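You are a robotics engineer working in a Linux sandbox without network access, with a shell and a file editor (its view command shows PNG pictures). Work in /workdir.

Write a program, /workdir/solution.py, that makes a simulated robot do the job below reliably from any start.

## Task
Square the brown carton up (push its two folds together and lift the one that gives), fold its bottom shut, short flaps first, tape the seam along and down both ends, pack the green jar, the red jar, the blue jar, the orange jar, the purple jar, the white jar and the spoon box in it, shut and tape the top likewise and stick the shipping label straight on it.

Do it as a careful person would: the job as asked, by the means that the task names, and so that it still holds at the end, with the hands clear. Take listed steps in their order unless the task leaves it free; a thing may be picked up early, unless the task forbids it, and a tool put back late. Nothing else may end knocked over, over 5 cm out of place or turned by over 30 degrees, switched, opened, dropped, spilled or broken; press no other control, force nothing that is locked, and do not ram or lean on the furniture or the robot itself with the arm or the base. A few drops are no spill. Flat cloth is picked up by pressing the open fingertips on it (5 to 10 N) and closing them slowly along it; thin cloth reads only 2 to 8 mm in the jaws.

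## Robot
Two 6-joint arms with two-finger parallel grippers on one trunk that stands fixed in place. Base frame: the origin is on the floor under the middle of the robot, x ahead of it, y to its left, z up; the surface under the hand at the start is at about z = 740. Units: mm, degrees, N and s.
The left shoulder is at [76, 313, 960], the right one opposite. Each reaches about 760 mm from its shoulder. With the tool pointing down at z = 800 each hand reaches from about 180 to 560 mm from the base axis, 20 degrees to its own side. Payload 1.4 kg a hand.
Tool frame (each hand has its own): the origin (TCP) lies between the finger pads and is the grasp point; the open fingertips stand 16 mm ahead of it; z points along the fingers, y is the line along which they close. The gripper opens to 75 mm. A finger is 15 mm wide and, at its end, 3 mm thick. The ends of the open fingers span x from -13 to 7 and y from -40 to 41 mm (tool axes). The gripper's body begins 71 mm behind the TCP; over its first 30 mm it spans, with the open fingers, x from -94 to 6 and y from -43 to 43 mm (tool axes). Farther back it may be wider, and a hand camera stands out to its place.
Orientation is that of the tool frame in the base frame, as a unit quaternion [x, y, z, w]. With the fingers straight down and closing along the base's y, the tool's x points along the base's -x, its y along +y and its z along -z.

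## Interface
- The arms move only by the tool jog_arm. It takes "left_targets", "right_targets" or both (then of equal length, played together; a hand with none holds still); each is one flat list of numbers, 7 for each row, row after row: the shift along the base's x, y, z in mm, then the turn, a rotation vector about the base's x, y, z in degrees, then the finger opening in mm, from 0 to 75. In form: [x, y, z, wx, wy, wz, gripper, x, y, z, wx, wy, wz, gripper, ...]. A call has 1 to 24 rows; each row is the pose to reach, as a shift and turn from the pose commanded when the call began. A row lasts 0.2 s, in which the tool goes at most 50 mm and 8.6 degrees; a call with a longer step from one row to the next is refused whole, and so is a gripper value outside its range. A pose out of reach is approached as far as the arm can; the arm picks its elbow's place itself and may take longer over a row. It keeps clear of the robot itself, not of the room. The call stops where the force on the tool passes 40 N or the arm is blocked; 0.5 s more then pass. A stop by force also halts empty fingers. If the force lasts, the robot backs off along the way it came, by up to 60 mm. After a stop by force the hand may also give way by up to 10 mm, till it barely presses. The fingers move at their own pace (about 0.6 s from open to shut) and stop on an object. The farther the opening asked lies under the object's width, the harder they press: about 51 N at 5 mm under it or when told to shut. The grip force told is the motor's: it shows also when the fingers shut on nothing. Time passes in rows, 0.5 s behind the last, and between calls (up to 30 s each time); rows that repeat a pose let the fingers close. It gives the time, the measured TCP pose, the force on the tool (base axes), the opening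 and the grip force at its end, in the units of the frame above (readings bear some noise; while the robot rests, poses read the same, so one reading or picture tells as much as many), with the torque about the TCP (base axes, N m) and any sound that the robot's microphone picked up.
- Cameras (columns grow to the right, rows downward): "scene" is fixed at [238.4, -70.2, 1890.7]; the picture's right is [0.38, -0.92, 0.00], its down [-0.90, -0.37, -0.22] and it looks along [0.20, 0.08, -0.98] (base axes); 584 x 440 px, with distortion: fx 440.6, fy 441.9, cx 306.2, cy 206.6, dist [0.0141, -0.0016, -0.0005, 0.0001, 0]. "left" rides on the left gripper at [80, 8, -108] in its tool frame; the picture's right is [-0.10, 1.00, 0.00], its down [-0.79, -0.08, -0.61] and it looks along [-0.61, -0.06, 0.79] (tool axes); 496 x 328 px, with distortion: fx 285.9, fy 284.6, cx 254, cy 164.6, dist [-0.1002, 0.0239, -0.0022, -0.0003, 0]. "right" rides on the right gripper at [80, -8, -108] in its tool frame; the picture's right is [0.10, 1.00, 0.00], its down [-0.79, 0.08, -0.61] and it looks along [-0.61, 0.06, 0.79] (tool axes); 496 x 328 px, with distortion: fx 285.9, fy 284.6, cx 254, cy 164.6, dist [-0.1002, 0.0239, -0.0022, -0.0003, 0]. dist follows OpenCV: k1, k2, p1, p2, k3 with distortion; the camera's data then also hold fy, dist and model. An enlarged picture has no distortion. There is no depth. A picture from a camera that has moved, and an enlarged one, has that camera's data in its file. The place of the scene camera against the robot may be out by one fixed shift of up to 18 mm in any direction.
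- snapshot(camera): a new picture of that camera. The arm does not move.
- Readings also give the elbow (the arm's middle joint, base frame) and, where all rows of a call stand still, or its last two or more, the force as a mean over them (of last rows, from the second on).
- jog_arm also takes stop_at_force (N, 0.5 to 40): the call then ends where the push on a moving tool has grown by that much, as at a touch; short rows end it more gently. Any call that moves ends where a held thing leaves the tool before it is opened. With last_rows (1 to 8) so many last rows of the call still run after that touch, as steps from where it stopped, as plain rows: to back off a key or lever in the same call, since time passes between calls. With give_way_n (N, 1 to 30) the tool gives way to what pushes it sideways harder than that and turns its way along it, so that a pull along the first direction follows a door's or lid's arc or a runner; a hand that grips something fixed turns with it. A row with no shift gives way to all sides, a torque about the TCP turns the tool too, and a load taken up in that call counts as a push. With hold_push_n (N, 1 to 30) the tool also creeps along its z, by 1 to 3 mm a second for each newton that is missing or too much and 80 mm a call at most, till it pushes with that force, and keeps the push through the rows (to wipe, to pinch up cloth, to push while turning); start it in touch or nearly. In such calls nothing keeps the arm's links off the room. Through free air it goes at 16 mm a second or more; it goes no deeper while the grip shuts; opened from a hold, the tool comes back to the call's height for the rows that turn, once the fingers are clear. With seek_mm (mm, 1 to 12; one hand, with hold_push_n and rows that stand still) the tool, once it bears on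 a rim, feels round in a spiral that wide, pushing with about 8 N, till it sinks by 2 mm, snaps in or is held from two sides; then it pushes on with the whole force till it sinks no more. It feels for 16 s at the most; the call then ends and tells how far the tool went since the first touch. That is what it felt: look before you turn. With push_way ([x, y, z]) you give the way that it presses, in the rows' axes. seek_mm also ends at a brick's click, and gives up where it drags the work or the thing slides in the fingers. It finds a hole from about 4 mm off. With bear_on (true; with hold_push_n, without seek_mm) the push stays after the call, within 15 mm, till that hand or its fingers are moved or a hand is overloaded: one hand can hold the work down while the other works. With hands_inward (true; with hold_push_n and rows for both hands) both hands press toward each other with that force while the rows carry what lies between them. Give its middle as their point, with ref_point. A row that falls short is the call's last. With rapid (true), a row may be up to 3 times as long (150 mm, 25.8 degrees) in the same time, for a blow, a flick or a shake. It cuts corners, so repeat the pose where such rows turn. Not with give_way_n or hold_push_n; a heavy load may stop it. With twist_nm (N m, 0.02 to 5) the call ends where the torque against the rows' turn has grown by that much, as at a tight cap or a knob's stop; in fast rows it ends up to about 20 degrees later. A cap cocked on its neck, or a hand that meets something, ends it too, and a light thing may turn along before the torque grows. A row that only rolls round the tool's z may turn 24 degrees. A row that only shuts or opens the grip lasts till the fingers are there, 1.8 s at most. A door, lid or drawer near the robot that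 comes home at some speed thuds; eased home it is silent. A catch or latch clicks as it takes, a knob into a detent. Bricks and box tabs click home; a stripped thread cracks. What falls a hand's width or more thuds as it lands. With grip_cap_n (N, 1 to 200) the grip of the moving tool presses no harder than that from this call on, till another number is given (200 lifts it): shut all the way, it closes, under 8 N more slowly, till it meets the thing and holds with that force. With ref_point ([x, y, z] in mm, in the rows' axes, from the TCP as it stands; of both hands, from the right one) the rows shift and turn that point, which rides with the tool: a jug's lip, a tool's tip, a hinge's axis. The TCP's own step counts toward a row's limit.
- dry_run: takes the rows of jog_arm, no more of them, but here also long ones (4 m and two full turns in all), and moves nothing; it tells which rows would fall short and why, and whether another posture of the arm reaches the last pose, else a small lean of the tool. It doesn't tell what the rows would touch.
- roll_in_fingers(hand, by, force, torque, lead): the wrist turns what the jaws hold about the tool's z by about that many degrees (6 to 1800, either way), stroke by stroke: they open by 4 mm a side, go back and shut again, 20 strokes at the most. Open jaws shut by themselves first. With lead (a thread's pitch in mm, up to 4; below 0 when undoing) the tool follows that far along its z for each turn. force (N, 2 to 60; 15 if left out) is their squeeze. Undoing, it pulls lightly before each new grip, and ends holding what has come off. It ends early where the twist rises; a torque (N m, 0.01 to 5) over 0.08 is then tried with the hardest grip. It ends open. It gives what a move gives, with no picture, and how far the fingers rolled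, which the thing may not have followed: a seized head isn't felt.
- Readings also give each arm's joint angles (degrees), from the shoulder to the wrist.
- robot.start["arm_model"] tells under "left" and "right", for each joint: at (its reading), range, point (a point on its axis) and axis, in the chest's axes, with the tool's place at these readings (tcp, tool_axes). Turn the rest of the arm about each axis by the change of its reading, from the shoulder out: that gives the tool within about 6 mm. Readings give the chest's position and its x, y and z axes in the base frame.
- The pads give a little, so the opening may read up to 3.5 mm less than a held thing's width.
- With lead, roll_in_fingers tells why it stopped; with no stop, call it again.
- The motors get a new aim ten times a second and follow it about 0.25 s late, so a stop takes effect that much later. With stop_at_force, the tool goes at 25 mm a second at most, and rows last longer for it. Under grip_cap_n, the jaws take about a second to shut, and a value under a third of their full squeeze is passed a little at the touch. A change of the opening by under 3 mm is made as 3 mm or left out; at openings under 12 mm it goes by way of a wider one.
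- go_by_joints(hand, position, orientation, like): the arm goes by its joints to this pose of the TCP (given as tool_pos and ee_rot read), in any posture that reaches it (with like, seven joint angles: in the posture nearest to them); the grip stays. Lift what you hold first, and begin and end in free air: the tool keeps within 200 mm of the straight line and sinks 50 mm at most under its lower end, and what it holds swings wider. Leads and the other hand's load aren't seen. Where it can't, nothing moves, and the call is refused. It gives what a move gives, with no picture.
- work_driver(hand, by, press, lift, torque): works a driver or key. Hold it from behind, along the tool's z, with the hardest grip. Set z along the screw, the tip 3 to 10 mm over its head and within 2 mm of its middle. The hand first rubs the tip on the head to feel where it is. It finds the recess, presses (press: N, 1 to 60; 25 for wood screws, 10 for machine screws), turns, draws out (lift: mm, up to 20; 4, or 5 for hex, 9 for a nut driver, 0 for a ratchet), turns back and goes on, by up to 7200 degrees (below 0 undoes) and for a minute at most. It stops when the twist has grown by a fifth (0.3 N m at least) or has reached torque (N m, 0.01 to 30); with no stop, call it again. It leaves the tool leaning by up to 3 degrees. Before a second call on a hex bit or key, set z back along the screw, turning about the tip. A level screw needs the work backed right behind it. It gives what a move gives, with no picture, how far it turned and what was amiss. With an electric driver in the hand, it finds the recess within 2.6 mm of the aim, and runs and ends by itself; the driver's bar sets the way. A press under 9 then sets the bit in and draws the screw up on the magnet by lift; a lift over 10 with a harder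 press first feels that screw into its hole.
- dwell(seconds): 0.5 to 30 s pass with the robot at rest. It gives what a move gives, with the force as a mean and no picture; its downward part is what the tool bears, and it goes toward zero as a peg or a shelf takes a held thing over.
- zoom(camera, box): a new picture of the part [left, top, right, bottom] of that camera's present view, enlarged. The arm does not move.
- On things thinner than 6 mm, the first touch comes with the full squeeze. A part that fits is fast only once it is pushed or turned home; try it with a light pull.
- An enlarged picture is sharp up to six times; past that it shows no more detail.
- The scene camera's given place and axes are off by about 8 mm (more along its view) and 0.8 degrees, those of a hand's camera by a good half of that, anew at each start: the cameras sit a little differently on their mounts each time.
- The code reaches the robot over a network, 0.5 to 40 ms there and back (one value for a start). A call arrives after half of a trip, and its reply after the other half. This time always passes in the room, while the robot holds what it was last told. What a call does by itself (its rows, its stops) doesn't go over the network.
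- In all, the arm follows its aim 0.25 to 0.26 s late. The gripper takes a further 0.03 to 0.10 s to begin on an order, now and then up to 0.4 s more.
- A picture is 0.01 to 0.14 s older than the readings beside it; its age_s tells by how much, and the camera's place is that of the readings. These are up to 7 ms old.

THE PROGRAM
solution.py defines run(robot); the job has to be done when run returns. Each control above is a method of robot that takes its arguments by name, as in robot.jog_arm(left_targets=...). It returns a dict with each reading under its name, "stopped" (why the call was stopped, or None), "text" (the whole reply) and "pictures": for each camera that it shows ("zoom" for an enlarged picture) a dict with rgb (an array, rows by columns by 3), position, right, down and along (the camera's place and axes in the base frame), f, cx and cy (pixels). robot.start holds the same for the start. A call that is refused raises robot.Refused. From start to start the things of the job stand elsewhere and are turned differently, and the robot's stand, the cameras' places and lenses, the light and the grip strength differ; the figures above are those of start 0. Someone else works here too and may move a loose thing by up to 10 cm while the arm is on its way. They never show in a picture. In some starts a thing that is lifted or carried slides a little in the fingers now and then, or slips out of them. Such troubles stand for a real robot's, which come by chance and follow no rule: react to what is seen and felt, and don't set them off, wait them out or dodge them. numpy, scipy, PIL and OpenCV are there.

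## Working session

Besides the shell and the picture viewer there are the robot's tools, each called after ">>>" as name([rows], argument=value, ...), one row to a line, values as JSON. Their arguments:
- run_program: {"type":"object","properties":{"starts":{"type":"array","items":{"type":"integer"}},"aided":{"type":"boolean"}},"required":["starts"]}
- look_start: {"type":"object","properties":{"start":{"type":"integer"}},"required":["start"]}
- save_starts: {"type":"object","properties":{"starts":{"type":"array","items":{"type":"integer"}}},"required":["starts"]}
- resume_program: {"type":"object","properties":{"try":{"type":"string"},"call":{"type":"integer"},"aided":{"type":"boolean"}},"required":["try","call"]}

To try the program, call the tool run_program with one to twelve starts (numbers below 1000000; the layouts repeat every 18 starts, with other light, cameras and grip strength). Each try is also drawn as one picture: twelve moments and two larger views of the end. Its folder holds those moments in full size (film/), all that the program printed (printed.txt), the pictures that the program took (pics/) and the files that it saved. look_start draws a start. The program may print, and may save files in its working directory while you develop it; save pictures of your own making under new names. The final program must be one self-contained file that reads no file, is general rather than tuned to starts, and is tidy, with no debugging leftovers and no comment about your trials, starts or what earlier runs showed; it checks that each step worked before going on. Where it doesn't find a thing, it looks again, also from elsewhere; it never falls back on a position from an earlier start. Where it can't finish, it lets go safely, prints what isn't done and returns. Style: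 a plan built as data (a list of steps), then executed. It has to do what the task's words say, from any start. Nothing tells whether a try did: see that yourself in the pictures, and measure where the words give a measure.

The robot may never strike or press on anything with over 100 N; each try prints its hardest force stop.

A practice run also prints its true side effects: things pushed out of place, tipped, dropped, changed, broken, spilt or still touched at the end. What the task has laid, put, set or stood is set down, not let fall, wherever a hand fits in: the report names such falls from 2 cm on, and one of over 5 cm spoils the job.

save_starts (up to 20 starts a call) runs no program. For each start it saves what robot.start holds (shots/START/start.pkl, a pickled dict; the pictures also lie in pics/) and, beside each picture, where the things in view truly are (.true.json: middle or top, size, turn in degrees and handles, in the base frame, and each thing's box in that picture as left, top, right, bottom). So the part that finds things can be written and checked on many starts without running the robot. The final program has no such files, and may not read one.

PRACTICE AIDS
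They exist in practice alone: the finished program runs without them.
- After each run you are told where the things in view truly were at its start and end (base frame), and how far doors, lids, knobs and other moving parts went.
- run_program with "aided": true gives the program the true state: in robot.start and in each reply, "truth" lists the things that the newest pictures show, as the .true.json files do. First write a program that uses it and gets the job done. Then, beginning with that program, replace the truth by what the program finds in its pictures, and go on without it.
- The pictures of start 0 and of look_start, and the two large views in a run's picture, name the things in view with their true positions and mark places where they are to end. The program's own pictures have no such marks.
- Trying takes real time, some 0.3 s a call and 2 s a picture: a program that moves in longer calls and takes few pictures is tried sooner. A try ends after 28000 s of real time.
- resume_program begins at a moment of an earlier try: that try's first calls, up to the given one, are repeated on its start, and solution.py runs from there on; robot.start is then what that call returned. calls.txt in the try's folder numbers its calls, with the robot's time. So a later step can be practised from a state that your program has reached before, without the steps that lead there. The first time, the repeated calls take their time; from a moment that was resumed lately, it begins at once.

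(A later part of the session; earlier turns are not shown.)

```bash
cd /workdir; ls; wc -l src/*.py; ls -d */ | head -30; nproc
```

```text
__pycache__
dev
pics
runs
shots
solution.py
src
start0
   196 src/a_geometry.py
   132 src/b_arm.py
   400 src/c_motion.py
    65 src/d_carton.py
   199 src/e_sight.py
   130 src/f_calibrate.py
   387 src/g_find.py
   179 src/h_survey.py
    54 src/l_handle.py
   429 src/m_fold.py
   234 src/n_tape.py
   243 src/o_pack.py
   116 src/p_label.py
   282 src/q_steps.py
    73 src/r_plan.py
  3119 total
__pycache__/
dev/
pics/
runs/
shots/
src/
start0/
2
```

```bash
cd /workdir; cat dev/f.sh; cat dev/final.py; ls -d tries/069* 2>/dev/null || find . -maxdepth 2 -name "069*"
```

```text
#!/bin/bash
# f.sh RUN first last : that part of out.txt
awk -v a="== $2 " -v b="== $3 " 'index($0,a){p=1} index($0,b){p=0} p' /workdir/runs/$1/out.txt | sed 's/np.float64//g; s/<spoon box 0...>//g; s/bbf=90.\? lbf=9[01].\? rbf=9[01].\? fbf=90.\? //' | grep -v "heard: rip\|^   at " | cut -c1-${W:-170}
"""src -> solution.py without the debugging lines"""
import glob,re,py_compile
parts=[''.join(l for l in open(f) if not l.rstrip().endswith('#dbg')).strip('\n') for f in sorted(glob.glob('/workdir/src/[a-y]*.py'))]
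open('/workdir/solution.py','w').write('\n\n\n'.join(parts)+'\n'); py_compile.compile('/workdir/solution.py',doraise=True)
./runs/069_start81
./runs/069_start76
./runs/069_start73
./runs/069_start88
./runs/069_start72
./runs/069_start86
./runs/069_start87
./runs/069_start82
./runs/069_start75
./runs/069_start83
```

```bash
cd /workdir; W=220 dev/f.sh 069_start72 3 4 | head -70
```

```text
== 3 square the carton up [call 211 t=313 real 371 cpu 42 mem 269]
<carton 0.96>strayed 0 tips (0, (0.0))
[226] squeezed(1,) |L p[423 50 747] e[8 -9 4] F[  0.1 -16.8  -0.3] w0 |R p[431 -298 750] e[-7 9 1] F[-0.2 16.9 -0.6] w36
     lw=3 rw=3 [479 -47 742] y-90 t0
[227] squeezed(2, 3, 4, 5) |L p[423 52 749] e[8 -7 6] F[ -0.2 -13.6  -2.7] w0 |R p[433 -281 820] e[-5 7 1] F[-0.1 11.  -3.2] w35
     lw=32 rw=32 [480 -48 743] y-90 t0
shrunk 8.2
[228] squeezed(6, 7, 8) |L p[419 56 769] e[4 -5 0] F[ 0.  -2.2  4.1] w0 |R p[436 -248 859] e[-2 1 -0] F[-0.3  5.3 -1. ] w34
     lw=57 rw=57 [477 -46 753] y-88 t6
[229] squeezed(9, 10) |L p[417 -68 771] e[2 2 0] F[-0.4 -6.4  0.1] w0 |R p[437 -331 883] e[-1 4 2] F[-0.2  3.4 -2.7] w34
     lw=76 rw=76 [478 -170 754] y-88 t6
[230] squeezed(11, 12) |L p[417 -69 746] e[3 -1 3] F[-0.6 -3.   0.5] w0 |R p[435 -246 886] e[-4 10 3] F[ 0.3 -0.2 -3.4] w34
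     lw=106 rw=106 [480 -174 742] y-87 t0
[238] held |L p[417 -70 747] e[2 -3 4] F[-0.2 -1.7  1.4] w0 |R p[434 -245 883] e[-4 11 2] F[ 0.6 -0.3 -8.4] w34
     lw=108 rw=108 [480 -176 743] y-87 t1
[244] over |L p[414 33 871] e[-1 0 -2] F[0.1 2.1 1.7] w0 |R p[434 -192 845] e[-5 2 1] F[ 1.  -0.3 -5.5] w34
     lw=135 rw=135 [482 -184 742] y-86 t0
[245] released |L p[415 35 869] e[-0 0 -2] F[0.1 2.1 1.7] w0 |R p[435 -301 936] e[-1 2 -1] F[-0.4 -1.2  2.7] w34
     lw=83 rw=83 rbf=-4 [473 -214 763] y-82 t11
     lw=83? rw=78 rbf=-2 [375 -372 825] y-84 t45
<box 0.24 skew 0><carton 0.05><carton 0.39><carton 0.39><carton 0.38><box 0.11 skew 3><carton 0.15><carton 0.22><carton 0.22><carton 0.23><box 0.22 skew 2><carton 0.33><carton 0.96><carton 0.96><carton 0.72><box 0.14 ske
     lw=95 rw=95 [358 -376 781] y-79 t21
<box 0.12 skew 2><carton 0.07><carton 0.44><carton 0.44><carton 0.43><box 0.08 skew -0><carton 0.15><carton 0.21><carton 0.22><carton 0.20><box 0.24 skew 1><carton 0.33><carton 0.96><carton 0.96><carton 0.96><box 0.16 sk
     lw=95? rw=95 [358 -376 781] y-79 t21
<box 0.13 skew 3><carton 0.07><carton 0.43><carton 0.43><carton 0.45><box 0.09 skew 1><carton 0.18><carton 0.22><carton 0.23><carton 0.24><box 0.34 skew 8><carton 0.24><carton 0.95><carton 0.72><carton 0.73><box 0.19 ske
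     lw=95 rw=95 [358 -376 781] y-79 t21
<box 0.09 skew 2><carton 0.05><carton 0.41><carton 0.43><carton 0.43><box 0.10 skew 1><carton 0.17><carton 0.22><carton 0.22><carton 0.21><box 0.24 skew 2><carton 0.31><carton 0.96><carton 0.91><carton 0.96><box 0.15 ske
     lw=95 rw=95 [358 -376 781] y-79 t21
<box 0.14 skew 6><carton 0.07><carton 0.44><carton 0.44><carton 0.43><box 0.11 skew 3><carton 0.17><carton 0.24><carton 0.21><carton 0.25><box 0.23 skew 1><carton 0.31><carton 0.96><carton 0.96><carton 0.96><box 0.15 ske
     lw=95 rw=95 [358 -376 781] y-79 t21
<box 0.11 skew 2><carton 0.03><carton 0.44><carton 0.45><carton 0.45><box 0.08 skew 2><carton 0.17><carton 0.21><carton 0.21><carton 0.24><box 0.34 skew 10><carton 0.29><carton 0.92><carton 0.96><carton 0.96><box 0.16 sk
     lw=95 rw=95 [358 -376 781] y-79 t21
memory 269 cpu 205
```

```bash
cd /workdir; cat src/m_fold.py
```

```text
# ---------------------------------------------------------------------------------------------
# Squaring, turning and folding the carton
# ---------------------------------------------------------------------------------------------

# Stages of squaring: opening angle, squeezing force, slide to the right, lift of the left fold.
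SQUEEZE = ((2, 0, 0, 0), (2, 19, 0, 0), (8, 19, 0, 0), (16, 19, 0, 0), (30, 19, 0, 0), (30, 13, 0, 0), (40, 9, 0, 4),
           (50, 7, 0, 14), (60, 5.5, 0, 26), (70, 4.5, 60, 28), (80, 4, 130, 28), (92, 3.5, 130, 12),
           (104, 3, 130, 0))
# Stages of drawing the flat sleeve forward: room from the folds, height, share of the way, squeezing force.
DRAWING = ((6, 0, 0, 0), (-1.5, 0, 0, 0), (0, 0, 0, 11), (0, 6, 0, 11), (0, 6, 1, 11), (0, 0, 1, 11), (0, 0, 1, 0))
TOO_LOW, TOO_HIGH = 1, -1
CAGE, NEARLY_FLAT = 34, 15
PRESS_SPOTS = (-100, -85, -70, -57, -33, -17, 0, 17, 33, 57, 70, 85, 100)


def inset(x):
    """How far the edge of the flat sleeve stands back at this place: the flaps are narrower."""
    return CARD * (np.abs(x) > LONG_WALL / 2)


def cage_point(angle, lean):
    """Where the lower fingertip goes: on the fold at first, later with the corner between the jaws."""
    share = np.clip((angle - 30) / 40, 0, 1)
    rise = 0.7 + share * (CARD - CAGE * sin(lean) - 0.7)
    steep = np.maximum(angle, 70)
    return right_fold(angle) + vec(0, -share * (CARD + rise * cos(steep)) / sin(steep), rise)


Squaring = namedtuple('Squaring', 'pull left left_contact right over rest')
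CAGE_CONTACT = vec(-3, -CAGE / 2, TIP)


def way_out(cell):
    """The shift that a flat sleeve needs so as not to open under the robot's trunk, and the cost of what is in its way."""
    under = TRUNK_FRONT - cell.points('carton')[:, 0].min()
    if under < 0 or cell.opened > NEARLY_FLAT:
        return 0 * X, 0
    pull = (under + 14) * X
    rim = vec(HALF_FLAT, np.linspace(-LONG / 2 - SHORT, LONG / 2, 25), FLAT_HEIGHT, 0)
    room = gap(carried(shift(np.linspace(0 * X, pull, 4)) @ cell.sleeve, rim), cell.solids('table', 'carton')).min()
    return pull, max(0, 12 - room) / 5


def plan_square(cell):
    """Ways for both hands to open the sleeve from where it stands and to over-fold it."""
    (angle, _, slide, lift), (pull, crowding) = np.array([SQUEEZE[0], *SQUEEZE], float).T, way_out(cell)
    base, angle = shift(pull) @ cell.sleeve, np.maximum(angle, cell.opened)
    slide = slide * np.clip(at(inv(cell.flat), place(base))[1] / slide[-1] + 1, 0, 1)
    bases = base @ shift(0, -slide - LONG / 2, 0) @ rot(X, atan2(lift, LONG)) @ shift(0, LONG / 2, 0)
    bases[0], rest, early = cell.sleeve, base @ shift(0, -slide[-1], 0), np.clip((60 - angle) / 30, 0, 1)

    c = choices(x=PRESS_SPOTS, lean=(24, 30), late=(36, 48), out=(0, 14), spin=(0, 25, 50))
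    lean = c.lean + (c.late - c.lean) * np.clip((angle - 55) / 35, 0, 1)
    attitude = rot(X, -lean) @ rot(Y, -c.out) @ rot(Z, c.spin) @ DOWN
    tip_corners = vec(np.array([-5, -5, 6, 6]), np.array([-3, 3, -3, 3]), TIP)
    tips = along(attitude[:, :1], tip_corners)
    lead = np.exp(-tips[..., 1:2]) / np.exp(-tips[..., 1:2]).sum(1, keepdims=True)
    contact = (lead * tip_corners).sum(1, keepdims=True)
    height = np.maximum(2.8, 0.7 + along(attitude[:, :1], contact)[..., 2] - tips[..., 2].min(1, keepdims=True))
    lefts = shift(at(bases, vec(c.x, LONG / 2 - inset(c.x) * early, height)) - place(base)) @ base
    lefts = cell.options('left', lefts @ attitude @ shift(-contact), 0, np.abs(c.x + 10) / 150 + (height - 2.8) / 3,
                         without=['carton'], touched=sleeve_solids(bases, angle))
    if not lefts:
        return -np.inf, None
    left, left_x = lefts[0], c.x[lefts[0].number, 0]

    c = choices(x=PRESS_SPOTS, lean=(16, 22), out=(0, 8, 16))
    attitude = rot(X, c.lean) @ rot(Y, -c.out) @ DOWN @ shift(-CAGE_CONTACT)
    rights = bases @ shift(cage_point(angle, c.lean) + vec(c.x, inset(c.x) * early, 0)) @ attitude
    overs = rest @ shift(cage_point(vec(100, 112, 120, 128, OVERFOLD), c.lean) + vec(c.x, 0, 0)) @ attitude
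    joint, free = cell.room('right', rights, CAGE, without=['carton'])
    joint = np.minimum(joint, joint_room(cell.arms['right'].joints_for(overs)).min(-1))
    cost = np.abs(c.x - left_x) / 150 + np.abs(c.x + 10) / 300 + c.out / 100 + inset(c.x) / 5
    score, n = top(zip(merit(joint, free) - cost.ravel(), itertools.count()))
    return (weakest(left.merit, score) - crowding,
            Squaring(pull, left.way[1:], contact[left.number, 0], rights[n, 1:], overs[n], rest))


def tip_heights(squeezes):
    """How far to raise the two fingertips after these failed squeezes: too high slips, too low tilts the sleeve."""
    steps = np.where(np.diff(squeezes, prepend=squeezes[:1]), 0.7, 1.4)
    return (0, -0.5, 0, 1.5)[len(squeezes) % 4], np.clip(steps @ squeezes, -4, 4)


def square_up(cell):
    """Opens the flat sleeve, carries it clear of the goods and over-folds it so that it stays square."""
    left, right, ways = cell.arms['left'], cell.arms['right'], best(plan_square(cell))
    left.contact, right.contact = ways.left_contact, CAGE_CONTACT
    across = unit(at(ways.left, left.contact) - at(ways.right, right.contact))
    base, line, flat = shift(ways.pull) @ cell.sleeve, across * np.array(SQUEEZE)[:, 1:2], cell.opened < NEARLY_FLAT

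    def stand(away, up=(0, 0), drawn=1, force=0):
        back, out = (drawn - 1) * ways.pull, along(base, away * Y)
        return {'left': Aim(shift(back + out + up[0] * Z) @ ways.left[0], 0, -force * across[0]),
                'right': Aim(shift(back - out + up[1] * Z) @ ways.right[0], CAGE, force * across[0])}

    def squeeze(*stages, up=(0, 0)):
        cell.move(speed=14, hold=1,
                  left=[Aim(shift(up[0] * Z) @ ways.left[k], 0, -line[k]) for k in stages],
                  right=[Aim(shift(up[1] * Z) @ ways.right[k], CAGE, line[k]) for k in stages])
        cell.st(f'squeezed{stages}'); cell.ang()  #dbg
        return norm(at(left.pose, left.contact) - at(right.pose, right.contact))

    for hand, aim in stand(6 if flat else 20, (70, 70), drawn=0).items():
        cell.travel(hand, aim.pose, aim.opening)
    expect_unmoved(cell)
    if ways.pull.any():
        for away, up, drawn, force in DRAWING:
            cell.move(speed=14, hold=1, **stand(away, (up, up), drawn, force))
            cell.st('drawn'); cell.snap('scene'); cell.ang()  #dbg
        cell.set_sleeve(base, cell.opened)
    for _ in range(4):
        up = tip_heights(cell.squeezes)
        print('tips', up)  #dbg
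        cell.move(speed=18, hold=1, **stand(6 if flat else 20, up))
        cell.move(hold=1, **stand(-1.5, up))
        if not flat:
            break
        if 'FAKE' in globals(): break  #dbg
        length = squeeze(1, up=up)
        expect(norm(right.push()) > 8, 'the hands missed the folds')
        shrunk, slipped = length - squeeze(2, 3, 4, 5, up=up), norm(right.push()) < 5
        print('shrunk', round(shrunk, 1))  #dbg
        if shrunk > 3 and not slipped:
            break
        cell.squeezes.append(TOO_HIGH if slipped else TOO_LOW)
        expect(not slipped, 'a fingertip slipped over the fold')
        squeeze(3, 2, 1, 0, up=up)
    else:
        raise Trouble('the sleeve did not open')
    cell.set_sleeve(base, 30)
    squeeze(6, 7, 8)
    expect(norm(right.push()) > 2.3, 'the sleeve fell shut again')
    squeeze(9, 10)
    squeeze(11, 12)
    cell.set_sleeve(ways.rest, 90)
    cell.move(hold=1, right=Aim(None, CAGE, line[-1] - 5 * Z))
    cell.press('right', -Z, 7, most=5)
    cell.st('held'); cell.ang()  #dbg
    cell.move(left=[Aim(shift(along(base, step)) @ ways.left[-1]) for step in ((0, 25, 30), (0, 100, 130))])
    cell.move(speed=14, right=[Aim(pose, CAGE, -4 * Z) for pose in ways.over[1:]])
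    cell.press('right', -Z, 7)
    cell.call('dwell', seconds=4)
    cell.st('over'); cell.ang()  #dbg
    cell.move(speed=14, right=[Aim(shift(0, 0, 3) @ pose) for pose in (*ways.over[-2::-1], ways.right[-2])]
              + [Aim(shift(along(base, (0, -25, 45))) @ ways.right[-2])])
    left.contact = right.contact = TIP * Z
    cell.st('released'); cell.zoom_at(place(ways.rest), 400); cell.ang()  #dbg
    cell.go_home(*HANDS)
    cell.snap('scene'); cell.ang()  #dbg


def tipping_angle(start, goal):
    return wrap(atan2(*goal[2, 1:3]) - atan2(*start[2, 1:3]))


def turning_angle(start, goal):
    return wrap(heading(goal) - heading(start))


def hug_force(cell):
    return 12 if cell.packed else 11


def sinking(cell, boxes):
    """How far the box would reach into the table at these poses."""
    return TABLE - carried(boxes, box_outline(extent(cell.upper), extent(cell.lower)))[..., 2].min(-1)


def slides(cell):
    """A packed box is too heavy to lift, and spread flaps leave no hold high enough on it."""
    return bool(cell.packed) or min(cell.upper) < -25


def carry_way(cell, goal):
    """The poses of a carried box, and of the frame in which the hands pinch it.

    They pinch it where it will hang the right way up. A box that is tipped over may swing ahead between
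    the fingertips, so they turn less than it should.
    """
    tipping, up, shares = tipping_angle(cell.box, goal), goal[2, :3], np.linspace(0, 1, 5)
    rim = 5 if slides(cell) else 27 if (cell.upper if up[2] > 0 else cell.lower)[0] > 20 else 34
    pinch = shift(up * vec(0, 45, rim) + abs(up[1]) * (extent(cell.upper) - extent(cell.lower)) / 7 * Z)
    landing = place(goal) + np.cross(Z, along(goal, X)) * tipping / 7.5
    flight = (shift(np.linspace(place(cell.box), landing, 5)) @ rot(Z, shares * turning_angle(cell.box, goal))
              @ shift(-place(cell.box)) @ cell.box @ rot(X, shares * tipping))
    swung = flight @ pinch @ rot(X, tipping * shares * vec(-0.15, 0, 0.25)[:, None]) @ inv(pinch)
    flight = shift(0, 0, sinking(cell, swung).max(0) + (0 if slides(cell) else 18 - abs(tipping) / 12)) @ flight
    boxes = np.array([cell.box, *flight, goal])
    return boxes, boxes @ pinch @ rot(X, -0.15 * tipping * np.r_[0, shares, 1])


def hug_options(cell, hand, side, boxes, pinches):
    """Ways for the edge of a hand's shut fingertips to press on this wall all along a carry."""
    c = choices(spin=range(0, 360, 10), tilt=(-56, -46, -32, 32, 46, 56))
    grasp = (shift((SHORT if side in LONG_FLAPS else LONG) / 2 + CARD, 0, 0) @ rot(Y, -90) @ rot(Z, c.spin)
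             @ rot(X, c.tilt) @ shift(-1, -3 * np.sign(c.tilt), -TIP))
    arm, walls, off = cell.arms[hand], pinches @ rot(Z, 90 * side), shift(18, 0, 0)
    joints = arm.joints_for(walls[::2] @ grasp)
    strained = joint_room(joints + arm.lead(joints, -hug_force(cell) * along(walls[::2], X))).min(-1)
    return cell.options(hand, np.array([walls[0] @ off, *walls, walls[-1] @ off]) @ grasp, 0,
                        np.where(strained > -2, np.maximum(0, 3 - strained) / 5, np.inf), without=['carton'],
                        touched=box_solids(np.array([boxes[0], *boxes, boxes[-1]]), cell.upper, cell.lower))


def plan_carry(cell, goal):
    """The merit of a carry, and the box's way with each hand's wall and grip.

    The hands take the end walls or, if the box stays upright, the long ones; a sliding box also off the middle.
    """
    boxes, pinches = carry_way(cell, goal)
    swept = carried(boxes, box_outline(extent(cell.upper), extent(cell.lower)))
    room, plans = gap(swept, cell.solids('table', 'carton')), []
    if (room[2:] < min(8, room[0] - 2)).any():
        return -np.inf, None
    upright = min(cell.box[2, 2], goal[2, 2]) > 0.5
    cost = max(0, 1 - room[2:].min() / 25) + abs(turning_angle(cell.box, goal) * tipping_angle(cell.box, goal)) / 9000
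    for offset, pair in itertools.product((0, -45, 45)[:3 if slides(cell) else 1], (SHORT_FLAPS, LONG_FLAPS)[:1 + upright]):
        sides, spots = sides_by_hand(boxes[3], pair), pinches @ shift(along(rot(Z, 90 * pair[0]), offset * Y))
        right = hug_options(cell, 'right', sides['right'], boxes, spots)
        score, grips = cell.pair(right and hug_options(cell, 'left', sides['left'], boxes, spots), right)
        plans.append((score - cost - abs(offset) / 200, (boxes, sides, grips)))
        if score > GOOD:
            break
    return top(plans)


def carry(cell, goal):
    """Takes the box between the fingertips of both hands to another pose on the table."""
    way, sides, grips = best(plan_carry(cell, goal))
    print('carry', I(place(goal)), I(heading(goal)), sides, [grips[h].merit.round(2) for h in HANDS])  #dbg
    for hand in HANDS:
        cell.travel(hand, grips[hand].way[0], 0)
    expect_unmoved(cell)
    cell.or_else = [cell.supposed(box=goal)]
    aims = {hand: [Aim(pose, 0, -hug_force(cell) * along(box @ rot(Z, 90 * sides[hand]), X))
                   for pose, box in zip(grips[hand].way[1:], way)] for hand in HANDS}
    cell.move(speed=12, **{hand: [Aim(aims[hand][0].pose), aims[hand][0]] for hand in HANDS})
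    cell.move(speed=18, hold=1, **{hand: aims[hand][1:-1] for hand in HANDS})
    cell.st('carried'); cell.snap('scene'); cell.ang()  #dbg
    cell.move(speed=10, hold=1, **{hand: aims[hand][-1] for hand in HANDS})
    cell.st('carried'); cell.snap('scene'); cell.ang()  #dbg
    cell.move(speed=15, **{hand: [Aim(pose) for pose in grips[hand].way[-2:]] for hand in HANDS})
    tipping = tipping_angle(cell.box, goal)
    mishaps = goal @ rot(X, (-tipping, tipping)) if abs(tipping) > 45 else []
    or_else = [cell.supposed(box=shift(0, 0, sinking(cell, pose)) @ pose) for pose in mishaps]
    cell.set_box(goal)
    cell.or_else = or_else
    cell.go_home(*HANDS)


def flap_ways(box, side, angles, offset=0, face=1, opening=0, radius=48, stances=None):
    """Ways for a fingertip to push one flap through these angles, and their costs; each begins off the flap.

    It pushes on the outer face (`face` 1) or the inner one (-1). Open fingers straddle the wall.
    """
    flaps = rot(X, -np.array([angles[0], *angles], float))
    c = stances or choices(spin=range(0, 360, 180 if opening else 30), lean=range(-30, 46, 15),
                           tilt=range(-45, 46, 15), yaw=(0,))
    finger = vec(1, np.where(c.spin < 180, 1, -1), 1)
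    edges = finger * (FINGER_EDGES + opening / 2 * Y)
    edges = edges if opening else np.concatenate([edges, edges * vec(1, -1, 1)], 1)
    skin = -CARD * (face > 0)
    poses = (shift(at(flaps, vec(offset, skin, radius))) @ rot(Z, c.yaw) @ rot(X, face * c.lean) @ rot(Y, c.tilt)
             @ rot(Z, c.spin) @ DOWN @ shift(-finger * vec(1, opening / 2, TIP)))
    local = at((inv(flaps) @ poses)[:, :, None], edges[:, None])
    sunk = np.where(local[..., 2] < FLAP, face * (local[..., 1] - skin), 0).max(-1)
    off = 16 * (np.arange(len(flaps)) == 0)[:, None]
    back = (sunk[..., None] + off) * along(flaps, Y) + off * sin(max(0, -face * angles[0])) * Y
    cost = norm(vec(c.lean, c.tilt, c.yaw)).ravel() / 300 + sunk.max(-1) / 60
    return hinge(box, side) @ shift(-face * back) @ poses, cost


def flap_options(cell, hand, poses, opening, cost, moving, own):
    """The feasible ones of such ways, with the flaps `moving` by them, the hand's `own` among these."""
    solids = box_solids(cell.box, [moving.get(side, angle) for side, angle in enumerate(cell.upper)])[:8]
    return cell.options(hand, poses, opening, cost, without=['carton'], pushed=[solids[side] for side in own],
                        touched=[solid for side, solid in enumerate(solids) if side not in own])


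def sides_by_hand(box, sides):
    """Which of two opposite flaps each hand takes."""
    left_first = place(hinge(box, sides[0]))[1] > place(hinge(box, sides[1]))[1]
    return dict(zip(HANDS, sides if left_first else sides[::-1]))


Fold = namedtuple('Fold', 'pair angles rest face opening radius')
OVERFOLD_SHORT = Fold(SHORT_FLAPS, (15, 30, 50, 70, 90, 110, 130, 145, 160), 88, 1, 62, 46)
SHUT_LONG = Fold(LONG_FLAPS, (8, 16, 25, 38, 52, 64, 77, 90), 49, 1, 0, 62)
SPREAD_SHORT = Fold(SHORT_FLAPS, (-15, -35, -55, -75, -95), -50, -1, 0, 55)
RAISE_SHORT = Fold(SHORT_FLAPS, (-35, -15, 5, 22, 40), 4, 1, 0, 55)
TUCK_SHORT = Fold(SHORT_FLAPS, (15, 40, 65, 85, 96), 90, 1, 0, 55)


def fold_angles(cell, fold):
    """The angles of a fold, beginning where the flap stands that has the longer way."""
    behind = fold.face * min(fold.face * cell.upper[side] for side in fold.pair)
    return np.r_[behind, fold.face * np.maximum(fold.face * np.array(fold.angles), fold.face * behind + 2)]


def folded(cell, fold):
    """How the upper flaps should stand after a fold."""
    return [fold.rest if side in fold.pair else angle for side, angle in enumerate(cell.upper)]


def plan_flaps(cell, fold):
    """Ways for both hands to push two opposite flaps at once, in line with each other."""
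    angles, plans = fold_angles(cell, fold), []
    moving = {side: np.r_[angles[0], angles] for side in fold.pair}
    for offset in (0, -35, 35):
        options = {}
        for hand, side in sides_by_hand(cell.box, fold.pair).items():
            poses, cost = flap_ways(cell.box, side, angles, offset if side < 2 else -offset,
                                    fold.face, fold.opening, fold.radius)
            options[hand] = flap_options(cell, hand, poses, fold.opening, cost, moving, [side])
        score, ways = cell.pair(**options)
        plans.append((score - abs(offset) / 300, ways))
        if score > GOOD:
            break
    return top(plans)


def flap_aims(cell, side, poses, angles):
    """The aims that take a flap through these angles; a crease resists evenly once it yields."""
    angles, rest, crease = np.array(angles, float), cell.upper[side], hinge(cell.box, side)
    radius = norm(at(inv(crease) @ poses[-1], TIP * Z)[1:])
    way = np.sign(angles[-1] - angles[0])
    bent = way * np.clip(way * (angles - rest) / (13 + abs(rest) / 2), 0, 1)
    pushes = CREASE_TORQUE * (LONG if side in LONG_FLAPS else SHORT) / radius * bent
    pushes[-1] += 4 * (side in LONG_FLAPS)
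    normals = along(crease @ rot(X, -angles), Y)
    return [Aim(pose, None, push * normal) for pose, push, normal in zip(poses, pushes, normals)]


def push_flaps(cell, fold):
    """Both hands push two opposite flaps and let them spring back.

    A long flap that is well ahead of the other goes first and is held down, to keep the box in place.
    """
    sides, ways, angles = sides_by_hand(cell.box, fold.pair), best(plan_flaps(cell, fold)), fold_angles(cell, fold)
    print('flaps', [ways[h].merit.round(2) for h in HANDS])  #dbg
    for hand in HANDS:
        cell.travel(hand, ways[hand].way[0], fold.opening)
    expect_unmoved(cell)
    cell.ang('before')  #dbg
    cell.or_else = [cell.supposed(upper=folded(cell, fold._replace(pair=pair)))
                    for pair in ((), fold.pair[:1], fold.pair[1:], fold.pair)]
    aims = {hand: flap_aims(cell, sides[hand], ways[hand].way[1:], angles) for hand in HANDS}
    for hand in HANDS:
        if fold is SHUT_LONG and cell.upper[sides[hand]] > cell.upper[sides[OTHER[hand]]] + 30:
            cell.move(speed=14, **{hand: [*aims.pop(hand), Aim(None, None, -10 * Z)]})
            cell.st('anchor'); cell.snap('scene'); cell.ang()  #dbg
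    cell.move(speed=12, hold=6, **aims)
    cell.st('pushed'); cell.snap('scene'); cell.ang()  #dbg
    back = 1 + np.flatnonzero(fold.face * (angles - fold.rest) > -15)[::-1]
    cell.move(speed=14, **{hand: [*map(Aim, ways[hand].way[back]), Aim(shift(0, 0, 60) @ ways[hand].way[back[-1]])]
                           for hand in HANDS})
    cell.set_box(upper=folded(cell, fold))
    cell.go_home(*HANDS)


# One hand can hold both short flaps: its fingertips on the far one, the roots of its fingers on the
# near one. Stages of getting there: way from the near crease, height, and the hand's lean.
BRIDGING, BRIDGE_SPAN = ((110, 3, 30), (160, 3, 30), (162, -6, 42)), 118
TRAPPED = 6


def plan_tuck(cell):
    """Ways for one hand to bridge the short flaps, and for the other to help and then fold a long flap."""
    sides, plans = sides_by_hand(cell.box, SHORT_FLAPS), []
    angles, shutting = fold_angles(cell, TUCK_SHORT), fold_angles(cell, SHUT_LONG)
    folding = np.r_[angles[0], angles, [97] * len(BRIDGING)]
    way, height, lean = np.array(BRIDGING, float).T
    for hand, long in itertools.product(HANDS, LONG_FLAPS):
        helper, crease = OTHER[hand], hinge(cell.box, sides[hand])
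        toward = np.sign(at(inv(crease), place(hinge(cell.box, long)))[0])
        c = choices(spin=(270,), lean=lean[:1], tilt=(0,), yaw=toward * np.array((-4, 0, 6, 12)))
        offset = -25 * toward - BRIDGE_SPAN * sin(c.yaw)
        poses, cost = flap_ways(cell.box, sides[hand], angles, offset, radius=55, stances=c)
        bridge = (crease @ shift(offset, way, CARD + height) @ rot(Z, c.yaw) @ rot(X, lean) @ rot(Z, c.spin)
                  @ DOWN @ shift(5, 0, -TIP))
        moving = {side: folding for side in SHORT_FLAPS}
        bridges = flap_options(cell, hand, np.concatenate([poses, bridge], 1), 0, cost, moving, SHORT_FLAPS)
        poses, cost = flap_ways(cell.box, sides[helper], angles, -32 * toward, radius=45)
        holds = flap_options(cell, helper, poses[:, np.minimum(range(len(folding)), len(angles))], 0, cost,
                             moving, [sides[helper]])
        score, ways = cell.pair(**{hand: bridges, helper: holds})
        if ways:
            moving = {0: 90, 2: 90, long: np.r_[shutting[0], shutting]}
            poses, cost = flap_ways(cell.box, long, shutting, radius=64)
            still = cell.arms[hand].balls(ways[hand].way[-1], 0)
            apart = arms_apart(arm_balls(helper, poses[:, :TRAPPED + 1:2], 0), still).min(-1)
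            cost = cost + np.where(apart > 4, np.maximum(0, 1 - apart / 25), np.inf)
            plans += [(weakest(score, push.merit), (hand, long, ways, push))
                      for push in flap_options(cell, helper, poses, 0, cost, moving, [long])[:1]]
    return top(plans)


def tuck_flaps(cell):
    """Folds the short flaps over the goods and traps them under one long flap."""
    bridger, long, ways, push = best(plan_tuck(cell))
    helper, angles = OTHER[bridger], fold_angles(cell, TUCK_SHORT)
    print('tuck', bridger, long, [w.merit.round(2) for w in (*ways.values(), push)])  #dbg
    for hand in HANDS:
        cell.travel(hand, ways[hand].way[0], 0)
    expect_unmoved(cell)
    cell.or_else = [cell.supposed(), cell.supposed(upper=folded(cell, TUCK_SHORT._replace(rest=50)))]
    cell.move(speed=12, hold=1, **{hand: flap_aims(cell, side, ways[hand].way[1:], angles)
                                   for hand, side in sides_by_hand(cell.box, SHORT_FLAPS).items()})
    cell.st(); cell.snap('scene'); cell.ang()  #dbg
    cell.move(speed=12, hold=1, **{bridger: [Aim(pose, 0, -force * Z)
                                            for pose, force in zip(ways[bridger].way[-3:], (1, 1, 5))]})
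    cell.st(); cell.snap('scene'); cell.ang()  #dbg
    cell.set_box(upper=folded(cell, TUCK_SHORT))
    cell.move(speed=14, **{helper: [Aim(None), Aim(shift(0, 0, 50) @ ways[helper].way[-1])]})
    cell.travel(helper, push.way[0])
    cell.st(); cell.snap('scene'); cell.ang()  #dbg
    aims = flap_aims(cell, long, push.way[1:], fold_angles(cell, SHUT_LONG))
    cell.move(speed=10, hold=1, **{helper: aims[:TRAPPED]})
    cell.st(); cell.snap('scene'); cell.ang()  #dbg
    cell.move(speed=14, **{bridger: [Aim(None), Aim(shift(0, 0, 100) @ ways[bridger].way[-1])]})
    cell.go_home(bridger)
    cell.move(speed=10, hold=6, **{helper: aims[TRAPPED:]})
    cell.st(); cell.snap('scene'); cell.ang()  #dbg
    cell.move(speed=14, **{helper: [*map(Aim, push.way[:TRAPPED - 2:-1]), Aim(shift(0, 0, 60) @ push.way[TRAPPED])]})
    cell.set_box(upper=folded(cell, SHUT_LONG._replace(pair=[long])))
    cell.go_home(helper)
```

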